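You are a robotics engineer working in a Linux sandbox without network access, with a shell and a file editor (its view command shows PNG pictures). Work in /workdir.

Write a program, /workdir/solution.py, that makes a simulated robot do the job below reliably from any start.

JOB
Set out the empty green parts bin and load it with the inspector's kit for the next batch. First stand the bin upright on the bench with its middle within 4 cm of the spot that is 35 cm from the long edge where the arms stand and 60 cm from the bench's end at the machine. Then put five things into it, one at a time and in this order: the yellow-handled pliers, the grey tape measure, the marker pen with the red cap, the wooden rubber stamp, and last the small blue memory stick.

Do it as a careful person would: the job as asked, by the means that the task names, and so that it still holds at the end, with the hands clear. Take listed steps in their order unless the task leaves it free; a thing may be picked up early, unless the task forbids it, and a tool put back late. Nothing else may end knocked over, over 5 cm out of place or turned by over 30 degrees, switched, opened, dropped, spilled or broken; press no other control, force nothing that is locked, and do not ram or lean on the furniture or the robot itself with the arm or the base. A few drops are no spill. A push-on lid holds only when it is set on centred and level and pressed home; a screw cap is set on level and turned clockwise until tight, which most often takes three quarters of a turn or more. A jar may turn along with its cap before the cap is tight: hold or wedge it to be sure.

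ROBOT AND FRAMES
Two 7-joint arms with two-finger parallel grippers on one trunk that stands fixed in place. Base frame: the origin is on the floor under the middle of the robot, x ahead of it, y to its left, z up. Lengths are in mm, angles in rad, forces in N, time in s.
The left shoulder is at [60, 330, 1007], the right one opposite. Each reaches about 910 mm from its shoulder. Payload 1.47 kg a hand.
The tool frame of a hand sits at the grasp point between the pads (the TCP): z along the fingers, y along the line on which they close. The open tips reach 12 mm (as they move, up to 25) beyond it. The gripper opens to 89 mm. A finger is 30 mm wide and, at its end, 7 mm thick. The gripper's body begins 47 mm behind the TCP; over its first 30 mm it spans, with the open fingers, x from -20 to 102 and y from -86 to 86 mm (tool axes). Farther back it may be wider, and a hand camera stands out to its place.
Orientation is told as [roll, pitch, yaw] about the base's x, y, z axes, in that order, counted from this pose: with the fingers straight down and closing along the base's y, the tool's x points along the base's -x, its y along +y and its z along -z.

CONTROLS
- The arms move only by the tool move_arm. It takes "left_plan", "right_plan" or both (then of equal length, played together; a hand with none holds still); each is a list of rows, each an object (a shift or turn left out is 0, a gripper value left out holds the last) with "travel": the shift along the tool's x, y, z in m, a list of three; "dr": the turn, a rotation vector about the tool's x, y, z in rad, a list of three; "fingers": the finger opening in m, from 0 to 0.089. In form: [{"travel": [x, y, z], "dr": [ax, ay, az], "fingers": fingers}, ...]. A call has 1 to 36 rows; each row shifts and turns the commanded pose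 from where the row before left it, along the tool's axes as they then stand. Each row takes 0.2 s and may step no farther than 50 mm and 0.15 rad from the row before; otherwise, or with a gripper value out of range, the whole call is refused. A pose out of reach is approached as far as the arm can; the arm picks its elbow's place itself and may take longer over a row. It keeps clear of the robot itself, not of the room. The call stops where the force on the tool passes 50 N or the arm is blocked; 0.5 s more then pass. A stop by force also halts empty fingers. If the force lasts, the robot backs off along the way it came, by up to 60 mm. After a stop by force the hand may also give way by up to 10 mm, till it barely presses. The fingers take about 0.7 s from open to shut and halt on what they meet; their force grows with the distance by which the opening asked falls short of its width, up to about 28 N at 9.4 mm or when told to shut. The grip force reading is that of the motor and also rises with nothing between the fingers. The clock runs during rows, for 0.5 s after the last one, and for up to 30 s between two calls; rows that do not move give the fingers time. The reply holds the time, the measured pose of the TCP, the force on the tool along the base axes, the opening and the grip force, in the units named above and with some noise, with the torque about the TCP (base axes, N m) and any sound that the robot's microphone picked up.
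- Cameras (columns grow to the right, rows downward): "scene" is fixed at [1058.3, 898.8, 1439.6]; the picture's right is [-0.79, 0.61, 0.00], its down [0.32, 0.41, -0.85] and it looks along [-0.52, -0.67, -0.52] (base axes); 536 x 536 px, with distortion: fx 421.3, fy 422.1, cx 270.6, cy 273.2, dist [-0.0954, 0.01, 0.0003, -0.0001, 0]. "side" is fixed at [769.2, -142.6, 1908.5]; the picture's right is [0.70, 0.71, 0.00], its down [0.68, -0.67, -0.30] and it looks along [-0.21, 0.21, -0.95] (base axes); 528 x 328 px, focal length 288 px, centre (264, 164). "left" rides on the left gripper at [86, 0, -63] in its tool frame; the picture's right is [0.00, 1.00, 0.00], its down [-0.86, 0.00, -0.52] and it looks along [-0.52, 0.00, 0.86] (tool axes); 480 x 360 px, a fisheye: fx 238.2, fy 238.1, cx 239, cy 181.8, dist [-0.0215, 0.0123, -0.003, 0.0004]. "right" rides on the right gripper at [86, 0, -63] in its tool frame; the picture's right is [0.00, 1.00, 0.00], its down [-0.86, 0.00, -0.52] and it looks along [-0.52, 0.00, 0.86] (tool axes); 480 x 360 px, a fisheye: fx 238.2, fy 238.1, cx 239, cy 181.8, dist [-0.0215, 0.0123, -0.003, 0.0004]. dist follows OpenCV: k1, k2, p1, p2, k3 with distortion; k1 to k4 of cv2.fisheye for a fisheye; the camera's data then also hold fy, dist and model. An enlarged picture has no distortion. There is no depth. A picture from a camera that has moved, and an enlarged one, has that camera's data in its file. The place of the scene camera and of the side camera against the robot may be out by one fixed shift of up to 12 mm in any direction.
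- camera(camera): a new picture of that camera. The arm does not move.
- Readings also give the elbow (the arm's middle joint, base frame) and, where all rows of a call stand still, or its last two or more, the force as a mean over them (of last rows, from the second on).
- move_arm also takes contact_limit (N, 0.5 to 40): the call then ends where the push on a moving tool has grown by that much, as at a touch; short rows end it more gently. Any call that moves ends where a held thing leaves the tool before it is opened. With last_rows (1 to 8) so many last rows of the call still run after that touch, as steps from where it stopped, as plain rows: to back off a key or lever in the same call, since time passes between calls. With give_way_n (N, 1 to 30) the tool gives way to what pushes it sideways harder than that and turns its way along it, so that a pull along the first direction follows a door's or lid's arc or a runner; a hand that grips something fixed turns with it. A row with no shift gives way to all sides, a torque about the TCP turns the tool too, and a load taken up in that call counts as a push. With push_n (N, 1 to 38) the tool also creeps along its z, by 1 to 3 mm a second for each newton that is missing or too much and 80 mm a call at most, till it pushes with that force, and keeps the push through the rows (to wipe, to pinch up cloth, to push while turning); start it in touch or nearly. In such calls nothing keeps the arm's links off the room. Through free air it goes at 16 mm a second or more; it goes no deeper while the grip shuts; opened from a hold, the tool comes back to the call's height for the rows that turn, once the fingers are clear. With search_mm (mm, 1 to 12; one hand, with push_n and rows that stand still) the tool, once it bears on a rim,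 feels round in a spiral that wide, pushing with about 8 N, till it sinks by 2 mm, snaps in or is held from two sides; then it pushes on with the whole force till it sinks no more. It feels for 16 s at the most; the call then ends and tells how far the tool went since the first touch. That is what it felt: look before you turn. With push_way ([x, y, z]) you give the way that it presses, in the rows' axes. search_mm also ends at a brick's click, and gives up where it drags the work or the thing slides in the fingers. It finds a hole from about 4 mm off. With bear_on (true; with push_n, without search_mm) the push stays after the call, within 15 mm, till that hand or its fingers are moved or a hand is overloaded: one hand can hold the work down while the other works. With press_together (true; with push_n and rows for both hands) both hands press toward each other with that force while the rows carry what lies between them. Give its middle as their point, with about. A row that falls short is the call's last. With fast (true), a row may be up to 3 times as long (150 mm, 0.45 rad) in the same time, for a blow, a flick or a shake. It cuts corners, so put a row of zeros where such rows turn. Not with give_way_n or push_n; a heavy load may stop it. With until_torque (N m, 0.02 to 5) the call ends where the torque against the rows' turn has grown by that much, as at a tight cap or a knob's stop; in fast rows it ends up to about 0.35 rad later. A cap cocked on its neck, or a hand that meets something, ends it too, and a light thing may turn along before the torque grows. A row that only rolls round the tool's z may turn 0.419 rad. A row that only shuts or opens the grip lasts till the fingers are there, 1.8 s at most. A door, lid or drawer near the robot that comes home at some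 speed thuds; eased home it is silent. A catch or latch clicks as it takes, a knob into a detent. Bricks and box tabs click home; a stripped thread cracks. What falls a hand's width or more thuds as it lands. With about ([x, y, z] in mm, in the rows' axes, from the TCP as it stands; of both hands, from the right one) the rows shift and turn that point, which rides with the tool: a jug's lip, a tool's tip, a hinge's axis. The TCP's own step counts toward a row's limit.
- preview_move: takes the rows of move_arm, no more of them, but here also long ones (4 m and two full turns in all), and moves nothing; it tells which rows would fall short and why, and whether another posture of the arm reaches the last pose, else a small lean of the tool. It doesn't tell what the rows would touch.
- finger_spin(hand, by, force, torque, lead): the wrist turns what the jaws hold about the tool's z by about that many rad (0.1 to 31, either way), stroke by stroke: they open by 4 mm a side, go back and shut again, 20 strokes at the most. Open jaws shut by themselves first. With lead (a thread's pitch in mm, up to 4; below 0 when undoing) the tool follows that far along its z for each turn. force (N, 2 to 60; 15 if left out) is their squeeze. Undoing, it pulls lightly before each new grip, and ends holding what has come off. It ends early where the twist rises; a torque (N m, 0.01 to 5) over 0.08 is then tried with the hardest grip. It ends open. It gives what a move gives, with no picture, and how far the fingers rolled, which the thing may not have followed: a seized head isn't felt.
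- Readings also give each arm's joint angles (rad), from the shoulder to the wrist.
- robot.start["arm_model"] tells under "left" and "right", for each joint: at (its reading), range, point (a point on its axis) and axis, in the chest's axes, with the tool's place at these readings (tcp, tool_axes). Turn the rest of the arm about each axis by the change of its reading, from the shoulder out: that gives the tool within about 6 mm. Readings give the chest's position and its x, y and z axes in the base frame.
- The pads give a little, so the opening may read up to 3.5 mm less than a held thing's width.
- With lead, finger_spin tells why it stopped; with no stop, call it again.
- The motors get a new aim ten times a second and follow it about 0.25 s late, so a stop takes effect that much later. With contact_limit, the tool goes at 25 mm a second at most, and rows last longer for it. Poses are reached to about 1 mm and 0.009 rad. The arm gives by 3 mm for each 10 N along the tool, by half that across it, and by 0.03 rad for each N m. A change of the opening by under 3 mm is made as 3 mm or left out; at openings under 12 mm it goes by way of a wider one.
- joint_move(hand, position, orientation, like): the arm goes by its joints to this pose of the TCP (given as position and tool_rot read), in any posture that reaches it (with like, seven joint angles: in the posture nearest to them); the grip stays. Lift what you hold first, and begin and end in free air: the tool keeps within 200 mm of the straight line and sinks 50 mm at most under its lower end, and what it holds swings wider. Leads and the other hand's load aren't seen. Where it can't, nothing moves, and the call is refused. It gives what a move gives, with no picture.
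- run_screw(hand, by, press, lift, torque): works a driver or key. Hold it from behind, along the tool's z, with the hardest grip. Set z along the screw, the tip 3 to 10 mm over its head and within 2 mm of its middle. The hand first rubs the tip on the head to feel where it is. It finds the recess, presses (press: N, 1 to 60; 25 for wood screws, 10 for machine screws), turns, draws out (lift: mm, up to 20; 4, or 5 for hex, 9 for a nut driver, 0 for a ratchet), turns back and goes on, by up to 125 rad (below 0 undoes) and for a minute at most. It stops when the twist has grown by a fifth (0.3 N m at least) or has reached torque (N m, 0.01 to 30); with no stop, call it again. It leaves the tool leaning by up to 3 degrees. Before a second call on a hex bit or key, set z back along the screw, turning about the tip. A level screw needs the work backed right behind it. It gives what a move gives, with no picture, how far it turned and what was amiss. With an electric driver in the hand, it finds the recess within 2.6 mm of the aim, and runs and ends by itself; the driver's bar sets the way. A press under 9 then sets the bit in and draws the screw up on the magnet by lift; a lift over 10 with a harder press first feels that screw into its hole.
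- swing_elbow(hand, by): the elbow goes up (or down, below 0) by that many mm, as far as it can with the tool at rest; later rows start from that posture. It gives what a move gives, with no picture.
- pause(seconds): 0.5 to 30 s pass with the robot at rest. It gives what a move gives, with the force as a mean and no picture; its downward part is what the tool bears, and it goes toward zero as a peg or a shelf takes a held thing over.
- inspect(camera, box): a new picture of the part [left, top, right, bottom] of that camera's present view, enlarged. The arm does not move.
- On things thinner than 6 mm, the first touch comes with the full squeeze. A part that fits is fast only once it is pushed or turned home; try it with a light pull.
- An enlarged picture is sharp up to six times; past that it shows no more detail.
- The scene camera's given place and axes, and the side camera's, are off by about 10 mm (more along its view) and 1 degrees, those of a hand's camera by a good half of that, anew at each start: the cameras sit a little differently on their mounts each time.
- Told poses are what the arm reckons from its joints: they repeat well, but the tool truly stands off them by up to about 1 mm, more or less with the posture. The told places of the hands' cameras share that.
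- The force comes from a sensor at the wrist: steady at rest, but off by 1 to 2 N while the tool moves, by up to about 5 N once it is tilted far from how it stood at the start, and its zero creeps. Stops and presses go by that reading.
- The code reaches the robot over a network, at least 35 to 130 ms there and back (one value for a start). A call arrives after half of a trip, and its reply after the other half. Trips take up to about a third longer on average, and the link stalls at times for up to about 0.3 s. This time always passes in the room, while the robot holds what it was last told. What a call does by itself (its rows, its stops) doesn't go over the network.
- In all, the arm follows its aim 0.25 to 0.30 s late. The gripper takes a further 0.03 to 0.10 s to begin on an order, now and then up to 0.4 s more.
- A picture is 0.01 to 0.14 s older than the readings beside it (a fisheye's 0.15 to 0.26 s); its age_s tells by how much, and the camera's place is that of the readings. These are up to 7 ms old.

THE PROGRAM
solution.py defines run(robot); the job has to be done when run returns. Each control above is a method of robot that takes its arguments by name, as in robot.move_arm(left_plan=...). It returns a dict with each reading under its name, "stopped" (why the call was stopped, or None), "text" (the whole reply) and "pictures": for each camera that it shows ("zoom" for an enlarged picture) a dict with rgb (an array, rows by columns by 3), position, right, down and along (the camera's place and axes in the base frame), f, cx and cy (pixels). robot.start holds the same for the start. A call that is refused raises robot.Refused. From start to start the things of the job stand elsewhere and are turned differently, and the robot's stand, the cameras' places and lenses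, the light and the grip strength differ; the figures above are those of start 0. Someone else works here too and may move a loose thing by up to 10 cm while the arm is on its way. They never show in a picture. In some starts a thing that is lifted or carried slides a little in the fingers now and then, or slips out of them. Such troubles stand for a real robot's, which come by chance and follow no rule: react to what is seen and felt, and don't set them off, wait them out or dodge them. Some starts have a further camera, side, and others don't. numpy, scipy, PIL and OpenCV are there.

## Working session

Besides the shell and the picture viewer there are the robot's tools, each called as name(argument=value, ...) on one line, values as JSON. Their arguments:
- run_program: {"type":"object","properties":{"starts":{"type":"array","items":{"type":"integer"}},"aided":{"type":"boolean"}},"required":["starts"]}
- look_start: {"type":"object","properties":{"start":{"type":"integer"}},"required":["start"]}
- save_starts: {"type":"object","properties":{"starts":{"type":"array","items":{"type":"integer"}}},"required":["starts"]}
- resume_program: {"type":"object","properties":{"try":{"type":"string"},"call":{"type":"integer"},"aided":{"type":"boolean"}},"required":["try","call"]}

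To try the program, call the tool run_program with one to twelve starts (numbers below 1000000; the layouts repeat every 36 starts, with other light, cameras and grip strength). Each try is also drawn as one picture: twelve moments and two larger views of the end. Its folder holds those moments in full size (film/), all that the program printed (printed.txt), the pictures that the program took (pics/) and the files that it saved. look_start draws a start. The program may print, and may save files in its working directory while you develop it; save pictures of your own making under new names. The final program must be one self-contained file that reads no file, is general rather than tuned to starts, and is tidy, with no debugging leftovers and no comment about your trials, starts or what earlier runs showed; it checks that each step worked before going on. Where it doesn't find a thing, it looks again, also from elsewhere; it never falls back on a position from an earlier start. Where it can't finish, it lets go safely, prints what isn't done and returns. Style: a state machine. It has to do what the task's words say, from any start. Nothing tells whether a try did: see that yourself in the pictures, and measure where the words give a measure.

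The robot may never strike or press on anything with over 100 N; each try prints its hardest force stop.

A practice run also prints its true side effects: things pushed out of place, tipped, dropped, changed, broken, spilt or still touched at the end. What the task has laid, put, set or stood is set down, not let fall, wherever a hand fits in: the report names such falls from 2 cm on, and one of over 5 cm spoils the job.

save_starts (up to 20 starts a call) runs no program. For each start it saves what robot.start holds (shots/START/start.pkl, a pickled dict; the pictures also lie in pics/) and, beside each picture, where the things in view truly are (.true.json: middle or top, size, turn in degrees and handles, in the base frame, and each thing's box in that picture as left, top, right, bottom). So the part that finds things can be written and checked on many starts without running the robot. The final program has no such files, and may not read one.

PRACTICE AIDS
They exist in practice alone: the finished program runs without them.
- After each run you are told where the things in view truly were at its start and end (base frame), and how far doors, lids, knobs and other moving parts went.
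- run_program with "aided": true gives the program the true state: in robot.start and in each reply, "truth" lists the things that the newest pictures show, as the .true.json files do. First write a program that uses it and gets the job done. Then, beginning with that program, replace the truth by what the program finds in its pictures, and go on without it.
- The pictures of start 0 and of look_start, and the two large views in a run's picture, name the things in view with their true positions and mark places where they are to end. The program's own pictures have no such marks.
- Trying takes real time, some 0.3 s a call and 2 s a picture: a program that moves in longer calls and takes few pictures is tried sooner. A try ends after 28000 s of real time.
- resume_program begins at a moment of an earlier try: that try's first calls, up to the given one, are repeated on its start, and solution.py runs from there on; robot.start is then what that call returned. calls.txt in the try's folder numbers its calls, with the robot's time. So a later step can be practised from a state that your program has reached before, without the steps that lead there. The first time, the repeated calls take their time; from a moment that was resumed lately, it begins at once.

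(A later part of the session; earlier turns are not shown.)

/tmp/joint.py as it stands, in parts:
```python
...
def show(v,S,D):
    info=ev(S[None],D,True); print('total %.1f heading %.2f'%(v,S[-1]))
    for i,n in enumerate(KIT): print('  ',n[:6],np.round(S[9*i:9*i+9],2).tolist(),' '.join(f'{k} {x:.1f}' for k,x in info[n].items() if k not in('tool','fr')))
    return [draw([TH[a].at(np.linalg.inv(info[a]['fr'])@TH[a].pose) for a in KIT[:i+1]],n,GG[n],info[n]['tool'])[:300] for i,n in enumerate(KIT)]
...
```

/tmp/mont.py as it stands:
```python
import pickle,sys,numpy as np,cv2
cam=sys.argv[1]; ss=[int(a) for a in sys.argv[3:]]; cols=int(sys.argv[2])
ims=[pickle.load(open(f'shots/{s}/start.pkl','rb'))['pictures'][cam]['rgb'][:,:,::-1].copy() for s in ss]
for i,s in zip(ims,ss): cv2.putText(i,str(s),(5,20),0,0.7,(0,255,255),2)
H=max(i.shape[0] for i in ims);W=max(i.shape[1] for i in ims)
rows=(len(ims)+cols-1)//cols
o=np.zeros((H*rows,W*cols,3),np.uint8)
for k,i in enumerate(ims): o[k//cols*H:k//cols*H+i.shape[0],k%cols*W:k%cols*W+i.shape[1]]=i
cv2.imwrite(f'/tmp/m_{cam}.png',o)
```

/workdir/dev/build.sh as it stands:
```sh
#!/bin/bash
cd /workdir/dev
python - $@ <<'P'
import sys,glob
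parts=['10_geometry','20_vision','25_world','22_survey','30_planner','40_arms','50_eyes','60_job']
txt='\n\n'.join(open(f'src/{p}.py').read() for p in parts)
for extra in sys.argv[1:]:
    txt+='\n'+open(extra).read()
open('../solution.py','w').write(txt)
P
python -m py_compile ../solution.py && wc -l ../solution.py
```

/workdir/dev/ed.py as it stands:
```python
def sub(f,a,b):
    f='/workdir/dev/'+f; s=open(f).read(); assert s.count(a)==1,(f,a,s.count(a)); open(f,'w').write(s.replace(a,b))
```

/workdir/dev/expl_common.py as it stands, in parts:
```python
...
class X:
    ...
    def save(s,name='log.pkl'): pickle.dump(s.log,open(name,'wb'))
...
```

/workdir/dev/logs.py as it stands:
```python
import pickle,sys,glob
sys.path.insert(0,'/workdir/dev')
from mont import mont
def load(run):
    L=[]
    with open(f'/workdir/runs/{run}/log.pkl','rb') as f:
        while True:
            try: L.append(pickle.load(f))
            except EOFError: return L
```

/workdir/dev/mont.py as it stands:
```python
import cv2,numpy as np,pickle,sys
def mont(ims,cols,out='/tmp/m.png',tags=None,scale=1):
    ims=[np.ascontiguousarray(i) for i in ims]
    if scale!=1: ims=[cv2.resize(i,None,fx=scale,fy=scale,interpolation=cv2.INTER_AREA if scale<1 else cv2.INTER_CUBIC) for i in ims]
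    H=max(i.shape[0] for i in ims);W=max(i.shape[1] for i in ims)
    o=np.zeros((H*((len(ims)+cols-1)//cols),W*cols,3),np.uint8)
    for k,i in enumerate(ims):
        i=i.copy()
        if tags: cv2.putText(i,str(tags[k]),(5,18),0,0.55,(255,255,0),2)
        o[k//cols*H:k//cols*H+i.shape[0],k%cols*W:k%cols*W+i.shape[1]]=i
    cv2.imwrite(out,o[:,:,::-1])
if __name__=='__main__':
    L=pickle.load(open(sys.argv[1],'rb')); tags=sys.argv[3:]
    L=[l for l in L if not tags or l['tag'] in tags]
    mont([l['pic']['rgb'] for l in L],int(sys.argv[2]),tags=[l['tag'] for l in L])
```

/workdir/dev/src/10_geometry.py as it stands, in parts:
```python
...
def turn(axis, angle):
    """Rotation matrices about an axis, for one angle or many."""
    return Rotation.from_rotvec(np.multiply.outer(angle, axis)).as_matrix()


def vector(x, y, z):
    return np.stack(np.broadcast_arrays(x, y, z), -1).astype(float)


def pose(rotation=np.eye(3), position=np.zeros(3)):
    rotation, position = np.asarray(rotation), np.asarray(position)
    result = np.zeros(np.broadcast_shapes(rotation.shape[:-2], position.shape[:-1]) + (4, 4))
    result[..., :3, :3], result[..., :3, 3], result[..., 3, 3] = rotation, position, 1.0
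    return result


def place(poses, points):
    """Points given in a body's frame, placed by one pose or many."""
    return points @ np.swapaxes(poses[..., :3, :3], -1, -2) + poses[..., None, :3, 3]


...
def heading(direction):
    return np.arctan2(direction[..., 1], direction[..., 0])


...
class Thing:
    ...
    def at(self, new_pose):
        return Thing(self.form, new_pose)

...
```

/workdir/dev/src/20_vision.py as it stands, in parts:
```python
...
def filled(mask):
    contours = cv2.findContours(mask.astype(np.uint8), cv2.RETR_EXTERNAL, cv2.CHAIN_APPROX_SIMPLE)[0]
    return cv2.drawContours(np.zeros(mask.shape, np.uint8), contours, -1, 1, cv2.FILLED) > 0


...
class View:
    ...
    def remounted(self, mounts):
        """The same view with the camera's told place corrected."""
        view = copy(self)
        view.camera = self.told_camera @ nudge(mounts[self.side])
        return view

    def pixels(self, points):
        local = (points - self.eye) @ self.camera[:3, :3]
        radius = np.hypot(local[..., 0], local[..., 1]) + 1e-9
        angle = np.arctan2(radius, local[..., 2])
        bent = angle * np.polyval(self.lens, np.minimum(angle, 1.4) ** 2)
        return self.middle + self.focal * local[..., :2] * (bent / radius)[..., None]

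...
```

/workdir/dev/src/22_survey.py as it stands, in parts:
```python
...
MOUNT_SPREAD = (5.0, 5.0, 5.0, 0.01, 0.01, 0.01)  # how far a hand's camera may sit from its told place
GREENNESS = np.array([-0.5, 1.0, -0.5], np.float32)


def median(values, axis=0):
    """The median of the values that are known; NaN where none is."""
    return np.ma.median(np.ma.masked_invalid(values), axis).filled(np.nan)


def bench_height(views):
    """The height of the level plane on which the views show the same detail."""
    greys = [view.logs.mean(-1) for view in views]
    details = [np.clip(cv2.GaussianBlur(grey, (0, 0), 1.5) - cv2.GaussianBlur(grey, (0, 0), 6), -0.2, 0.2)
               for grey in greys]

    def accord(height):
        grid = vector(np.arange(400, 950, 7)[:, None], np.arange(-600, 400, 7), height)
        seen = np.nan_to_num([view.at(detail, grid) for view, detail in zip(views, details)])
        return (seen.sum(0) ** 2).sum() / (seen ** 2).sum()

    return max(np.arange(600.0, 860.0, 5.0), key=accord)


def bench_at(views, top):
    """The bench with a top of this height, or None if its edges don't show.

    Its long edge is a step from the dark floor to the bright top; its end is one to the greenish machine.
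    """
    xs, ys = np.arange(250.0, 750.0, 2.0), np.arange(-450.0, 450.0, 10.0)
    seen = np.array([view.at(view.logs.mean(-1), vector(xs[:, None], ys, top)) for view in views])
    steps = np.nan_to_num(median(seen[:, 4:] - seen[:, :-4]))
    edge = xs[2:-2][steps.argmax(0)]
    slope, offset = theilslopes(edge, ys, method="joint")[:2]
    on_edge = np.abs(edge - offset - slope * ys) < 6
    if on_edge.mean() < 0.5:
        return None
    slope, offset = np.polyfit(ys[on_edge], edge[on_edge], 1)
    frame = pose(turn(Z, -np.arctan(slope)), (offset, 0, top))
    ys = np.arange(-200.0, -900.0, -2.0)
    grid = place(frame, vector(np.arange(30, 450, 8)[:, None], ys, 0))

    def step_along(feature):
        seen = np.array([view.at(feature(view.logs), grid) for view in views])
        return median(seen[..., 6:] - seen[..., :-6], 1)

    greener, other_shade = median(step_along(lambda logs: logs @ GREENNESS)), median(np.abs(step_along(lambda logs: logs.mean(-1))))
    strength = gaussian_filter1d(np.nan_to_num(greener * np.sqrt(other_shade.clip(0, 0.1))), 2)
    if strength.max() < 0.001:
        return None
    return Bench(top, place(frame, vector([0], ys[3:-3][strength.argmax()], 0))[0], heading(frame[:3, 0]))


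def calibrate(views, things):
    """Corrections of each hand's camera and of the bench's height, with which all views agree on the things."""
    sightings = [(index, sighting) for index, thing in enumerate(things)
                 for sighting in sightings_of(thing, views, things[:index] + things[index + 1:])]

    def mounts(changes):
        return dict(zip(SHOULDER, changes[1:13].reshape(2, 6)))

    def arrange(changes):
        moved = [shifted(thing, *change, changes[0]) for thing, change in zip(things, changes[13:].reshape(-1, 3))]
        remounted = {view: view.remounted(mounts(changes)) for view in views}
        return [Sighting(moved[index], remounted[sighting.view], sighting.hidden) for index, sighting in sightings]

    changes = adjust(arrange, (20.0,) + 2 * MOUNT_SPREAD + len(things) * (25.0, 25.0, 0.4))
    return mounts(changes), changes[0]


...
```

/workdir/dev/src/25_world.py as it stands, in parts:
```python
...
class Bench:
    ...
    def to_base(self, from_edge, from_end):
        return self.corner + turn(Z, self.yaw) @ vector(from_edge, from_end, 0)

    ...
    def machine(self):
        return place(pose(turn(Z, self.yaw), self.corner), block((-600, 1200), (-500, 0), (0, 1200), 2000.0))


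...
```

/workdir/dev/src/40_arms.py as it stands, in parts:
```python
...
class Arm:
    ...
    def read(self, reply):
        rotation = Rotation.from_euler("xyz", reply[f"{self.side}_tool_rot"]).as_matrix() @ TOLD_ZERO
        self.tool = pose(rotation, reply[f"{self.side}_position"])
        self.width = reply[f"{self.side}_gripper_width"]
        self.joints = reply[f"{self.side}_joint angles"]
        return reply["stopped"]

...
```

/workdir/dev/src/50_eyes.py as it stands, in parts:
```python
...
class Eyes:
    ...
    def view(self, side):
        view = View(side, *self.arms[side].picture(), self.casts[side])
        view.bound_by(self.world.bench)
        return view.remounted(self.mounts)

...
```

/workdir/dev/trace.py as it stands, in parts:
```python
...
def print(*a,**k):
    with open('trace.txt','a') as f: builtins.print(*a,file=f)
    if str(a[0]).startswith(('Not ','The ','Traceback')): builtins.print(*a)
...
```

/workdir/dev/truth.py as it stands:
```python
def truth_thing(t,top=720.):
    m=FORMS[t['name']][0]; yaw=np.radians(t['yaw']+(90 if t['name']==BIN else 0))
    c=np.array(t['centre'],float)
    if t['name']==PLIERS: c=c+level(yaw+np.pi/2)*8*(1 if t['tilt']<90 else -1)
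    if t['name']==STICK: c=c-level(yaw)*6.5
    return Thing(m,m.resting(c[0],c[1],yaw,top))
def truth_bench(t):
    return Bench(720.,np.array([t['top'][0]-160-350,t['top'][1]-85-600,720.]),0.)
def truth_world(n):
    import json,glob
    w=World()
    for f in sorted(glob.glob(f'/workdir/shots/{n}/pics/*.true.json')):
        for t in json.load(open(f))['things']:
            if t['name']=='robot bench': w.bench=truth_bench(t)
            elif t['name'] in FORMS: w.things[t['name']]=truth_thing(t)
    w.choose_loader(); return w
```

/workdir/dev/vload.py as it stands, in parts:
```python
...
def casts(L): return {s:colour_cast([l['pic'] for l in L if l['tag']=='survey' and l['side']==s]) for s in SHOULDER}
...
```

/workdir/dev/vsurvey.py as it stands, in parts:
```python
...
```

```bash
        tag=next((t for t in('survey','bin_has_moved','look_down','locate','approach') if t in st),'?')
        rec=dict(tag=tag,side=self.side,pic=pic,truth=dict(_TRUTH),fresh=list(_FRESH),tool=tool,width=width,call=_CLK[1],name=j.carry.thing.name if j.carry else None,hold=j.carry.hold if j.holding else None,
                 believed={k:(_fi(t),t.pose) for k,t in w.things.items()},loaded=set(w.loaded),doubted=set(w.doubted),casts=dict(j.eyes.casts),mounts=dict(j.eyes.mounts),bench=w.bench and (w.bench.top,w.bench.corner,w.bench.yaw))
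        with open('log.pkl','ab') as f: pickle.dump(rec,f)
        _N[0]+=1
        return pic,tool,width
    Arm.picture=picture
    global find
    fd=find
    def find(*a,**k):
        r=fd(*a,**k); _RES[:]=r; return r
    rc=Eyes.recognise
    def recognise(self,name,view):
        b=self.world.things.get(name); th=rc(self,name,view); R=sorted(_RES,key=lambda r:-r[0])
        if th:
            rival=[s for s,t in R if np.linalg.norm(t.centre-th.centre)>25]; sc=next(s for s,t in R if t is th)
            print(f"   see{_N[0]-1} {_sh(name)} f{_fi(th)} {sc:.2f} (rival {max(rival,default=0):.2f}) {np.round(th.centre)}"+(f" moved {np.linalg.norm(th.centre-b.centre):.1f} {abs(wrap(th.yaw-b.yaw)):.2f}" if b else ''),'in' if self.world.in_bin(name) else '',_err(th))
        else: print(f"   see{_N[0]-1} {_sh(name)} NOT SEEN",[(round(s,2),_fi(t),np.round(t.centre)) for s,t in R[:2]],_TRUTH.get(name,{}).get('centre'))
        return th
    Eyes.recognise=recognise
    hm=Eyes.has_moved
    def has_moved(self,thing,view,others):
        r=hm(self,thing,view,others)
        if r: sc,th=fitted(thing,[view],others); print(f"   see{_N[0]-1} DOUBT {_sh(thing.name)} {sc:.2f} {np.round(th.centre-thing.centre)} {wrap(th.yaw-thing.yaw):.2f}",_err(thing))
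        return r
    Eyes.has_moved=has_moved
_N=[0]; _RES=[]; _trace()
class _Count:
    def __init__(s,r): s._r=r
    def __getattr__(s,k):
        v=getattr(s._r,k)
        if callable(v) and k!='Refused':
            def f(*a,**kw):
                _CLK[1]+=1
                try: r=v(*a,**kw)
                except Exception as e: print('   REFUSED',k,e); raise
                if k=='camera' and 'truth' in r:
                    _TRUTH.update({t['name']:t for t in r['truth']}); _FRESH[:]=[t['name'] for t in r['truth']]
                return r
            return f
        return v
_run=run
def run(robot): _run(_Count(robot))
np.set_printoptions(suppress=True,linewidth=200)
E
cat > vload.py <<'E'
import sys,glob,os,time,pickle
for f in('src/10_geometry','src/20_vision','src/25_world','src/22_survey','src/30_planner','src/40_arms','src/50_eyes','truth'): exec(compile(open(f'/workdir/dev/{f}.py').read(),f,'exec'))
from logs import load,mont
np.set_printoptions(suppress=True,linewidth=170,precision=2)
def runs_of(*pre): return [os.path.basename(os.path.dirname(p)) for p in sorted(glob.glob('/workdir/runs/0*/log.pkl')) if os.path.basename(os.path.dirname(p))[:3] in pre]
def casts(L): return {s:colour_cast([l['pic'] for l in L if l['tag']=='survey' and l['side']==s]) for s in SHOULDER}
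def view_of(l,C): return View(l['side'],l['pic'],l['tool'],l['width'],C[l['side']])
def replay(l):
    "world and view as the program had them"
    w=World(Bench(*l['bench']),{k:Thing(FORMS[k][f],p) for k,(f,p) in l['believed'].items()},loaded=set(l['loaded']))
    v=view_of(l,l['casts']); v.bound_by(w.bench); return w,v.remounted(l['mounts'])
PAL={'red':(255,0,0),'wood':(255,140,0),'yellow':(255,255,0),'green':(0,200,0),'blue':(0,80,255),'dark':(255,0,255)}
def paint(v,rgb):
    im=(rgb*.6).astype(np.uint8)
    for c,k in PAL.items(): im[v.mask(c)]=k
    cs,_=cv2.findContours(v.blind.astype(np.uint8),cv2.RETR_LIST,cv2.CHAIN_APPROX_NONE); cv2.drawContours(im,cs,-1,(0,255,255),1)
    return im
def overlay(v,rgb,th,others,size=200,pad=.7):
    s=Sighting(th,v,v.hiding(th,others)); px=v.pixels(th.points); c=(px.min(0)+px.max(0))/2; h=np.ptp(px,axis=0).max()*pad; k=size/2/h
    M=np.array([[k,0,size/2-c[0]*k],[0,k,size/2-c[1]*k]]); im=cv2.warpAffine(rgb,M,(size,size),flags=cv2.INTER_CUBIC)
    im=(255*(im/255.)**.7).astype(np.uint8)
    m=cv2.warpAffine(v.mask(COLOUR[th.name]).astype(np.uint8)*255,M,(size,size))>127
    cv2.drawContours(im,cv2.findContours(m.astype(np.uint8),cv2.RETR_LIST,cv2.CHAIN_APPROX_NONE)[0],-1,(0,255,255),1)
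    for p in (v.pixels(place(th.pose,s.edge_points()))-c)*k+size/2: cv2.circle(im,tuple(int(round(x)) for x in p),1,(255,0,255),-1)
    return im
E
cat > vsurvey.py <<'E'
exec(open('vload.py').read())
def err(th,t):
    tr=truth_thing(t); d=th.centre-tr.centre; a=wrap(th.yaw-tr.yaw)
    if th.name in(TAPE,STAMP,STICK): a=wrap(2*a)/2
    if th.name==STICK: d=min((d,d-13*level(tr.yaw)),key=np.linalg.norm) if t['tilt']>90 else d
    return d,a
class FakeArm:
    def __init__(s,S): s.S=list(S)
    def picture(s): l=s.S.pop(0); return l['pic'],l['tool'],l['width']
class FakeArms(dict):
    def go(s,*a): return True
def resurvey(r):
    L=load(r); S=[l for l in L if l['tag']=='survey']; w=World(); e=Eyes(w,FakeArms({s:FakeArm(l for l in S if l['side']==s) for s in SHOULDER}))
    ok=e.survey(LOOKOUTS[:4]); return w,e,S
if __name__=='__main__':
  for r in sys.argv[1:]:
    t0=time.time(); w,e,S=resurvey(r); T=S[-1]['truth']; pickle.dump((w.clutter,e.mounts,w.bench.top),open(f'/tmp/cal_{r}.pkl','wb'))
    if not T: print(r,w.bench.spot,w.doubted,len(w.clutter)); continue
    b=truth_bench(T['robot bench']); out=[]
    for k,th in w.things.items(): d,a=err(th,T[k]); out.append(f"{k.split()[-1][:4]} f{FORMS[k].index(th.form)} {d[0]:4.1f},{d[1]:4.1f},{np.degrees(a):3.0f}")
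    print(r[-7:],np.round(w.bench.spot-b.spot,1),'|'.join(out),w.doubted,len(w.clutter),f'{time.time()-t0:.0f}s',flush=True)
E
cat > par.sh <<'E'
# par.sh script.py 'run prefixes'
export OMP_NUM_THREADS=1; cd /workdir/dev
R=($(python -c "
exec(open('vload.py').read()); print(*runs_of(*'$2'.split()))")); n=$((${#R[@]}/2))
python $1 ${R[@]:0:$n} > /tmp/e1 2>&1 & python $1 ${R[@]:$n} > /tmp/e2 2>&1; wait; cat /tmp/e1 /tmp/e2
E
bash par.sh vsurvey.py '007 008 011'
```

```text
Traceback (most recent call last):
  File "/workdir/dev/vsurvey.py", line 17, in <module>
    t0=time.time(); w,e,S=resurvey(r); T=S[-1]['truth']; pickle.dump((w.clutter,e.mounts,w.bench.top),open(f'/tmp/cal_{r}.pkl','wb'))
                          ~~~~~~~~^^^
  File "/workdir/dev/vsurvey.py", line 14, in resurvey
    ok=e.survey(LOOKOUTS[:4]); return w,e,S
  File "src/50_eyes", line 56, in survey
  File "src/22_survey", line 74, in clutter
  File "src/25_world", line 15, in to_base
    if __name__=='__main__':
    
ValueError: matmul: Input operand 1 has a mismatch in its core dimension 0, with gufunc signature (n?,k),(k,m?)->(n?,m?) (size 128 is different from 3)
Traceback (most recent call last):
  File "/workdir/dev/vsurvey.py", line 17, in <module>
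    t0=time.time(); w,e,S=resurvey(r); T=S[-1]['truth']; pickle.dump((w.clutter,e.mounts,w.bench.top),open(f'/tmp/cal_{r}.pkl','wb'))
                          ~~~~~~~~^^^
  File "/workdir/dev/vsurvey.py", line 14, in resurvey
    ok=e.survey(LOOKOUTS[:4]); return w,e,S
  File "src/50_eyes", line 56, in survey
  File "src/22_survey", line 74, in clutter
  File "src/25_world", line 15, in to_base
    if __name__=='__main__':
    
ValueError: matmul: Input operand 1 has a mismatch in its core dimension 0, with gufunc signature (n?,k),(k,m?)->(n?,m?) (size 128 is different from 3)
```

```bash
cd /workdir/dev; python - <<'E'
from ed import sub
sub('src/25_world.py',"self.corner + turn(Z, self.yaw) @ vector(from_edge, from_end, 0)","self.corner + vector(from_edge, from_end, 0) @ turn(Z, self.yaw).T")
E
bash par.sh vsurvey.py '007 008 011'
```

```text
_start0 [0.5 3.1 1.4] bin f0  0.0,-1.0, -1|plie f0 -0.2, 0.6, -0|meas f0 -7.6,-4.3,-16|pen f0 -0.5,-0.4,  0|stam f0 -0.6,-0.7,  7|stic f0 -2.9,-4.9, -1 set() 11 30s
_start1 [1.9 2.3 0.4] bin f0  1.2,-0.8, -0|plie f0  1.0,-0.7,  0|meas f0  1.0, 0.2, -1|pen f0  1.9,-0.7,  0|stam f0  0.5,-0.7, -4|stic f0 -1.5,-0.4, -2 set() 11 32s
start14 [ 2.1 -1.5  2.1] bin f0  2.4, 1.1, -1|plie f0  0.5,-0.7,  0|meas f0  1.4,-0.6, -2|pen f0 -0.1,-1.5,  0|stam f0  1.1, 0.2, -0|stic f0 -0.4,-0.5, -0 set() 7 31s
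Traceback (most recent call last):
  File "/workdir/dev/vsurvey.py", line 17, in <module>
    t0=time.time(); w,e,S=resurvey(r); T=S[-1]['truth']; pickle.dump((w.clutter,e.mounts,w.bench.top),open(f'/tmp/cal_{r}.pkl','wb'))
                                                                                         ^^^^^^^^^^^
AttributeError: 'NoneType' object has no attribute 'top'
start32 [ 0.3 -1.6  0.8] bin f0  1.8, 1.5,  0|plie f0 -0.7,-0.8,  0|meas f0 -0.2,-1.6,  4|pen f0 -0.9,-2.7, -0|stam f0 -0.3, 0.8, -0|stic f0 -1.8,-0.3,  2 set() 12 29s
start34 [-1.1 -0.7 -0.8] bin f0  1.6, 1.2, -0|plie f0 -0.9, 2.0, -0|meas f0 -1.4,-0.1,  1|pen f0 -1.1,-2.1, -1|stam f0 -1.1, 1.7,  1|stic f0 -1.3,-3.1, -0 set() 11 33s
_start8 [ 1.3 -0.2  2.1] bin f0 -0.9, 0.6, -0|plie f0  0.7, 0.0,  0|meas f0 -1.6,-0.6, -2|pen f0 -0.6,-0.6, -0|stam f0  0.2,-1.1, -6|stic f0  2.6,-4.3, -2 set() 11 34s
start38 [ 0.7 -1.5  0.9] bin f0  0.6,-1.7, -1|plie f0 -0.5,-0.8, -0|meas f0 -1.2,-1.1, -1|pen f0  0.8,-0.7, -0|stam f0  0.0,-0.7,  0|stic f0  1.1,-1.9, -1 set() 11 31s
Traceback (most recent call last):
  File "/workdir/dev/vsurvey.py", line 17, in <module>
    t0=time.time(); w,e,S=resurvey(r); T=S[-1]['truth']; pickle.dump((w.clutter,e.mounts,w.bench.top),open(f'/tmp/cal_{r}.pkl','wb'))
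                                                                                         ^^^^^^^^^^^
AttributeError: 'NoneType' object has no attribute 'top'
```

```bash
cd /workdir/dev; cat > /tmp/t.py <<'E'
import sys; sys.path.insert(0,'.')
exec(open('vload.py').read())
src=open('src/22_survey.py').read().replace("    if on_edge.mean() < 0.5:","    print('on',on_edge.mean().round(2),(np.abs(edge - offset - slope * ys) < 12).mean().round(2),end=' ')\n    if 0:").replace("    if strength.max() < 0.001:","    print('str %.4f'%strength.max(),'2nd %.4f'%strength[np.abs(np.arange(len(strength))-strength.argmax())>12].max(),end=' ')\n    if 0:")
exec(src)
for r in sys.argv[1:]:
    L=load(r); C=casts(L); S=[l for l in L if l['tag']=='survey']; V=[view_of(l,C) for l in S]; b=truth_bench(S[-1]['truth']['robot bench'])
    h=bench_height(V)-8; bb=bench_at(V,h); print(r,h,bb.corner-b.corner,round(bb.yaw,3))
E
bash par.sh /tmp/t.py '007 008 011'
```

```text
on 0.77 0.96 str 0.0025 2nd 0.0002 007_start0 717.0 [ 0.05 -2.   -3.  ] 0.003
on 0.94 0.96 str 0.0024 2nd 0.0004 008_start1 732.0 [ 1.57 -3.99 12.  ] 0.004
on 1.0 1.0 str 0.0055 2nd 0.0029 008_start14 717.0 [-0.61  0.01 -3.  ] -0.005
on 0.81 0.92 str 0.0009 2nd 0.0007 008_start19 717.0 [ 1.88  4.   -3.  ] -0.004
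on 0.76 0.94 str 0.0047 2nd 0.0011 008_start2 707.0 [ -3.   2. -13.] 0.0
on 0.94 0.98 str 0.0027 2nd 0.0009 008_start21 722.0 [-0.45 -6.    2.  ] -0.004
on 0.97 0.99 str 0.0045 2nd 0.0007 008_start25 722.0 [8.56 8.01 2.  ] 0.007
on 1.0 1.0 str 0.0045 2nd 0.0006 008_start27 717.0 [-0.82  4.02 -3.  ] -0.007
on 0.99 0.99 str 0.0054 2nd 0.0003 008_start28 712.0 [-0.27 -2.   -8.  ] -0.0
on 0.88 0.88 str 0.0026 2nd 0.0001 008_start3 732.0 [-5.46  2.02 12.  ] -0.008
on 0.74 0.8 str 0.0013 2nd 0.0002 008_start32 712.0 [  6.43 -12.    -8.  ] 0.001
on 0.97 0.99 str 0.0044 2nd 0.0015 008_start34 722.0 [3.29 4.02 2.  ] 0.007
on 0.73 0.82 str 0.0029 2nd 0.0003 008_start8 722.0 [-10.72   6.     2.  ] -0.004
on 0.98 0.98 str 0.0046 2nd 0.0005 011_start38 722.0 [-2.99 -3.99  2.  ] -0.006
on 0.43 0.69 str 0.0034 2nd 0.0004 011_start44 727.0 [ 4.84 18.    7.  ] 0.001
on 0.86 0.96 str 0.0043 2nd 0.0005 011_start50 722.0 [-4.16  2.    2.  ] -0.002
on 0.77 0.92 str 0.0048 2nd 0.0011 011_start55 722.0 [-2.97  0.02  2.  ] -0.009
on 0.98 0.98 str 0.0042 2nd 0.0008 011_start57 722.0 [-0.5   8.01  2.  ] -0.004
on 0.57 0.71 str 0.0036 2nd 0.0015 011_start61 722.0 [8.02 4.03 2.  ] -0.011
on 0.84 0.92 str 0.0041 2nd 0.0012 011_start64 717.0 [-5.57 -8.   -3.  ] -0.004
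on 0.97 0.97 str 0.0049 2nd 0.0006 011_start70 722.0 [ 6.18 10.01  2.  ] 0.005
```

```bash
cd /workdir/dev; python - <<'E'
s=open('src/22_survey.py').read()
i=s.index("def median("); j=s.index("def bench_height")
s=s[:i]+s[j:]
i=s.index("def bench_at("); j=s.index("def calibrate")
s=s[:i]+'''def steps(views, grid, weights, most):
    """How a mix of the colours' logarithms changes along the rows of a grid, in each view that shows it."""
    seen = np.array([view.at(view.logs @ weights, grid) for view in views])
    return np.ma.masked_invalid(seen[..., 2 * STEP_REACH:] - seen[..., :-2 * STEP_REACH]).clip(-most, most)


def bench_at(views, top):
    """The bench with a top of this height, or None if its edges don't show.

    Its long edge is a step from the dark floor to the bright top; its end is one to the greenish machine.
    """
    xs, ys = np.arange(250.0, 750.0, 2.0), np.arange(-450.0, 450.0, 10.0)
    brighter = steps(views, vector(xs, ys[:, None], top), GREYNESS, 1.0).mean(0).filled(0)
    edge = xs[STEP_REACH + gaussian_filter1d(brighter, 2).argmax(1)]
    slope, offset = theilslopes(edge, ys, method="joint")[:2]
    on_edge = np.abs(edge - offset - slope * ys) < 10
    if on_edge.mean() < 0.4:
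        return None
    slope, offset = np.polyfit(ys[on_edge], edge[on_edge], 1)
    frame = pose(turn(Z, -np.arctan(slope)), (offset, 0, top))
    ys = np.arange(-200.0, -900.0, -2.0)
    grid = place(frame, vector(np.arange(30, 450, 8)[:, None], ys, 0))
    greener = np.ma.median(steps(views, grid, GREENNESS, 0.03), 1).mean(0).filled(0)
    other_shade = np.abs(np.ma.median(steps(views, grid, GREYNESS, 0.1), 1)).mean(0).filled(0)
    strength = gaussian_filter1d(greener * np.sqrt(other_shade), 2)
    if strength.max() < 0.0007:
        return None
    return Bench(top, place(frame, vector([0], ys[STEP_REACH + strength.argmax()], 0))[0], heading(frame[:3, 0]))


'''+s[j:]
s=s.replace("GREENNESS = np.array([-0.5, 1.0, -0.5], np.float32)\n","GREYNESS, GREENNESS = np.float32([[1 / 3, 1 / 3, 1 / 3], [-0.5, 1.0, -0.5]])\nSTEP_REACH = 4  # grid points to each side of an edge\n").replace("view.logs.mean(-1) for","view.logs @ GREYNESS for")
open('src/22_survey.py','w').write(s)
E
cat > /tmp/t.py <<'E'
import sys; sys.path.insert(0,'.')
exec(open('vload.py').read())
src=open('src/22_survey.py').read().replace("    if on_edge.mean() < 0.4:","    print('on',on_edge.mean().round(2),end=' ')\n    if 0:").replace("    if strength.max() < 0.0007:","    print('str %.4f'%strength.max(),'2nd %.4f'%strength[np.abs(np.arange(len(strength))-strength.argmax())>14].max(),end=' ')\n    if 0:")
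exec(src)
for r in sys.argv[1:]:
    L=load(r); C=casts(L); S=[l for l in L if l['tag']=='survey']; V=[view_of(l,C) for l in S]; b=truth_bench(S[-1]['truth']['robot bench'])
    h=bench_height(V)-8; bb=bench_at(V,h); print(r[-7:],(bb.corner-b.corner).round(),end=' || ')
    M,top=pickle.load(open(f'/tmp/cal_{r}.pkl','rb'))[-2:] if os.path.getsize(f'/tmp/cal_{r}.pkl') else (None,0)
    if M: bb=bench_at([v.remounted(M) for v in V],top); print((bb.spot-b.spot).round(1),round(bb.yaw,3),end='')
    print()
E
bash par.sh /tmp/t.py '007 008 011'
```

```text
on 1.0 str 0.0036 2nd 0.0004 _start0 [-2. -2. -3.] || on 1.0 str 0.0050 2nd 0.0004 [0.6 2.7 1.4] -0.004
on 0.98 str 0.0041 2nd 0.0004 _start1 [ 1. -2. 12.] || on 0.99 str 0.0052 2nd 0.0004 [1.7 1.9 0.4] -0.0
on 1.0 str 0.0060 2nd 0.0036 start14 [-0. -2. -3.] || on 1.0 str 0.0066 2nd 0.0025 [1.9 0.1 2.1] -0.005
on 1.0 str 0.0029 2nd 0.0016 start19 [ 5.  6. -3.] || on 1.0 str 0.0052 2nd 0.0014 [1.2 4.3 1.9] 0.001
on 1.0 str 0.0048 2nd 0.0015 _start2 [ -0.   2. -13.] || on 1.0 str 0.0058 2nd 0.0017 [-1.1 -0.8  0.8] 0.003
on 1.0 str 0.0038 2nd 0.0011 start21 [-2. -4.  2.] || on 0.99 str 0.0054 2nd 0.0007 [ 0.3 -1.   1.5] -0.003
on 0.99 str 0.0053 2nd 0.0017 start25 [ 6. 10.  2.] || on 1.0 str 0.0058 2nd 0.0006 [-0.  -0.1  1.6] -0.0
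on 1.0 str 0.0057 2nd 0.0008 start27 [-1.  4. -3.] || on 0.99 str 0.0061 2nd 0.0007 [0.  4.  1.8] 0.0
on 1.0 str 0.0059 2nd 0.0003 start28 [-1. -2. -8.] || on 1.0 str 0.0062 2nd 0.0003 [ 0.3 -0.1  0.2] -0.006
on 1.0 str 0.0031 2nd 0.0005 _start3 [-4.  4. 12.] || on 0.99 str 0.0051 2nd 0.0001 [ 0.8 -0.4  2.1] -0.007
on 0.97 str 0.0028 2nd 0.0008 start32 [-2. -8. -8.] || on 0.99 str 0.0053 2nd 0.0014 [ 0.1 -4.   0.8] -0.006
on 1.0 str 0.0058 2nd 0.0026 start34 [1. 6. 2.] || on 0.99 str 0.0061 2nd 0.0019 [-0.9 -1.  -0.8] -0.003
on 0.91 str 0.0037 2nd 0.0011 _start8 [-10.   6.   2.] || on 0.97 str 0.0062 2nd 0.0009 [0.7 1.4 2.1] -0.002
on 1.0 str 0.0055 2nd 0.0006 start38 [-1. -4.  2.] || on 1.0 str 0.0065 2nd 0.0007 [ 0.6 -1.9  0.9] -0.005
on 0.86 str 0.0038 2nd 0.0012 start44 [12. 16.  7.] || on 0.99 str 0.0058 2nd 0.0009 [0.5 1.5 1.8] -0.001
on 0.98 str 0.0055 2nd 0.0003 start50 [-2.  2.  2.] || on 1.0 str 0.0060 2nd 0.0007 [2.  0.7 1.5] -0.009
on 0.99 str 0.0054 2nd 0.0010 start55 [-2.  0.  2.] || on 1.0 str 0.0058 2nd 0.0007 [ 0.1 -0.4  1.5] -0.001
on 1.0 str 0.0050 2nd 0.0008 start57 [-0.  6.  2.] || on 1.0 str 0.0054 2nd 0.0012 [-0.8 -0.8  2.1] -0.002
on 0.94 str 0.0041 2nd 0.0015 start61 [1. 4. 2.] || on 1.0 str 0.0058 2nd 0.0010 [1.1 1.7 1. ] -0.007
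on 0.99 str 0.0046 2nd 0.0010 start64 [ -1. -10.  -3.] || on 1.0 str 0.0065 2nd 0.0009 [0.6 0.9 0.5] 0.003
on 0.99 str 0.0058 2nd 0.0015 start70 [ 6. 12.  2.] || on 0.99 str 0.0064 2nd 0.0013 [0.1 2.  0. ] 0.0
```

```bash
cd /workdir/dev; export OMP_NUM_THREADS=1; cat > /tmp/c.py <<'E'
import sys; sys.path.insert(0,'.')
__name__='x'; exec(open('vsurvey.py').read())
r=sys.argv[1]; w,e,S=resurvey(r); l=S[7]; v=view_of(l,e.casts).remounted(e.mounts)
xs,ys=np.arange(450,1150,2.),np.arange(-500,700,2.); px=v.pixels(vector(xs[:,None],ys,720)).astype(np.float32)
im=cv2.remap(l['pic']['rgb'],px,None,cv2.INTER_LINEAR)
for c in w.clutter:
    q=((c[:,[1,0]]-(-500,450))/2).astype(np.int32); cv2.polylines(im,[cv2.convexHull(q)],True,(255,0,255),1); cv2.putText(im,'%.0f'%(c[:,2].max()-720),tuple(map(int,q.mean(0))),0,.3,(255,255,0),1)
np.save(f'/tmp/c_{sys.argv[2]}.npy',im)
E
python /tmp/c.py 011_start38 0 & python /tmp/c.py 011_start44 1; wait; python -c "
from mont import *
mont([np.load(f'/tmp/c_{i}.npy') for i in range(2)],2,scale=1.3)"; ./build.sh truth.py trace.py
```

```text
1833 ../solution.py
```

View /tmp/m.png

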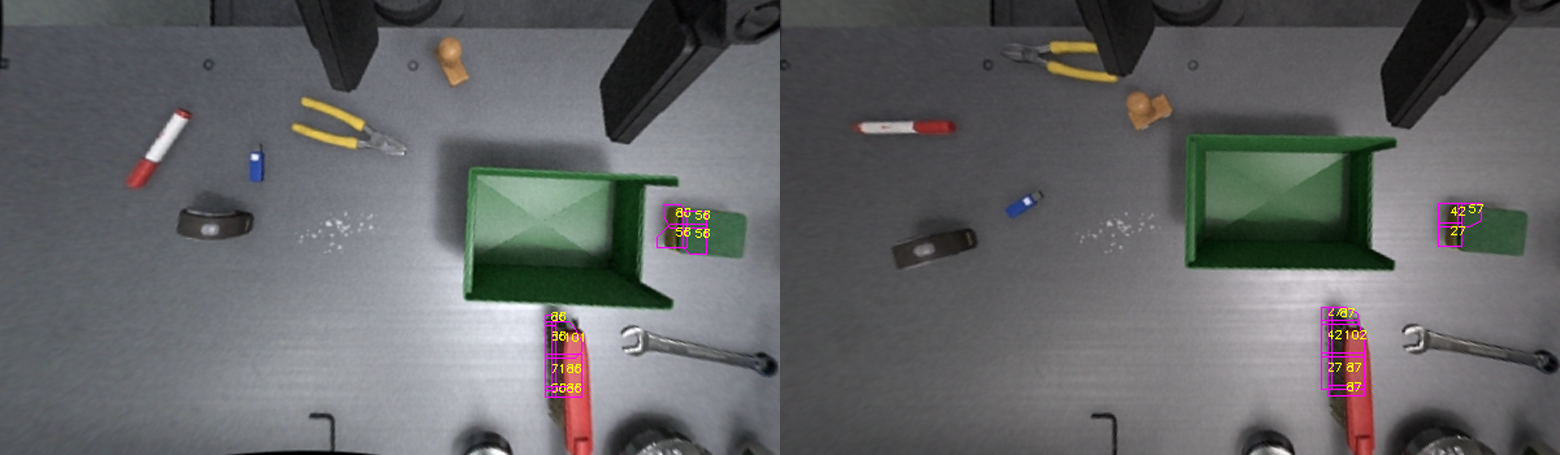

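run_program(starts=[38,44], aided=true)

```text
start 38: the program ran to its end; ended at 555 s after 266 calls; force stops 0; side effects: none; picture: runs/013_start38/film.png
truly, at the start (base frame, mm): parts bin middle [788.0, 332.0, 782.0], turned 178.0 degrees; robot bench top [1000.0, 135.0, 720.0], turned 180.0 degrees; pliers middle [661.0, 41.0, 728.0], turned 71.0 degrees; tape measure middle [786.0, -144.0, 753.0], turned 79.0 degrees; marker pen middle [679.0, -244.0, 729.0], turned -34.0 degrees; rubber stamp middle [552.0, 194.0, 759.0], turned -152.0 degrees; memory stick middle [700.0, -100.0, 724.0], turned 180.0 degrees
truly, at the end (base frame, mm): parts bin middle [815.0, 33.0, 782.0], turned -70.0 degrees; robot bench top [1000.0, 135.0, 720.0], turned 180.0 degrees; pliers middle [832.0, 53.0, 732.0], turned 168.0 degrees; tape measure middle [760.0, -15.0, 757.0], turned -22.0 degrees; marker pen middle [832.0, 52.0, 747.0], turned 55.0 degrees; rubber stamp middle [742.0, 32.0, 763.0], turned 159.0 degrees; memory stick middle [796.0, 51.0, 741.0], turned -115.0 degrees
The parts bin slipped out of the fingers.
The bin stands on its spot, with the kit in it.

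start 44: the program ran to its end; ended at 409 s after 194 calls; force stops 0; side effects: none; picture: runs/013_start44/film.png
truly, at the start (base frame, mm): parts bin middle [751.0, 264.0, 782.0], turned 179.0 degrees; robot bench top [1000.0, 135.0, 720.0], turned 180.0 degrees; pliers middle [535.0, -60.0, 728.0], turned -96.0 degrees; tape measure middle [823.0, -231.0, 753.0], turned 106.0 degrees; marker pen middle [648.0, -292.0, 729.0], turned 91.0 degrees; rubber stamp middle [625.0, 74.0, 759.0], turned 118.0 degrees; memory stick middle [762.0, -119.0, 724.0], turned 122.0 degrees
truly, at the end (base frame, mm): parts bin middle [817.0, 39.0, 782.0], turned -70.0 degrees; robot bench top [1000.0, 135.0, 720.0], turned 180.0 degrees; pliers middle [835.0, 59.0, 732.0], turned 168.0 degrees; tape measure middle [765.0, -10.0, 757.0], turned 158.0 degrees; marker pen middle [837.0, 58.0, 747.0], turned 52.0 degrees; rubber stamp middle [747.0, 39.0, 763.0], turned 157.0 degrees; memory stick middle [762.0, -119.0, 724.0], turned 122.0 degrees
The parts bin slipped out of the fingers.
Not finished, since there is no clear way to carry the memory stick. Not done: loading the memory stick.
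```

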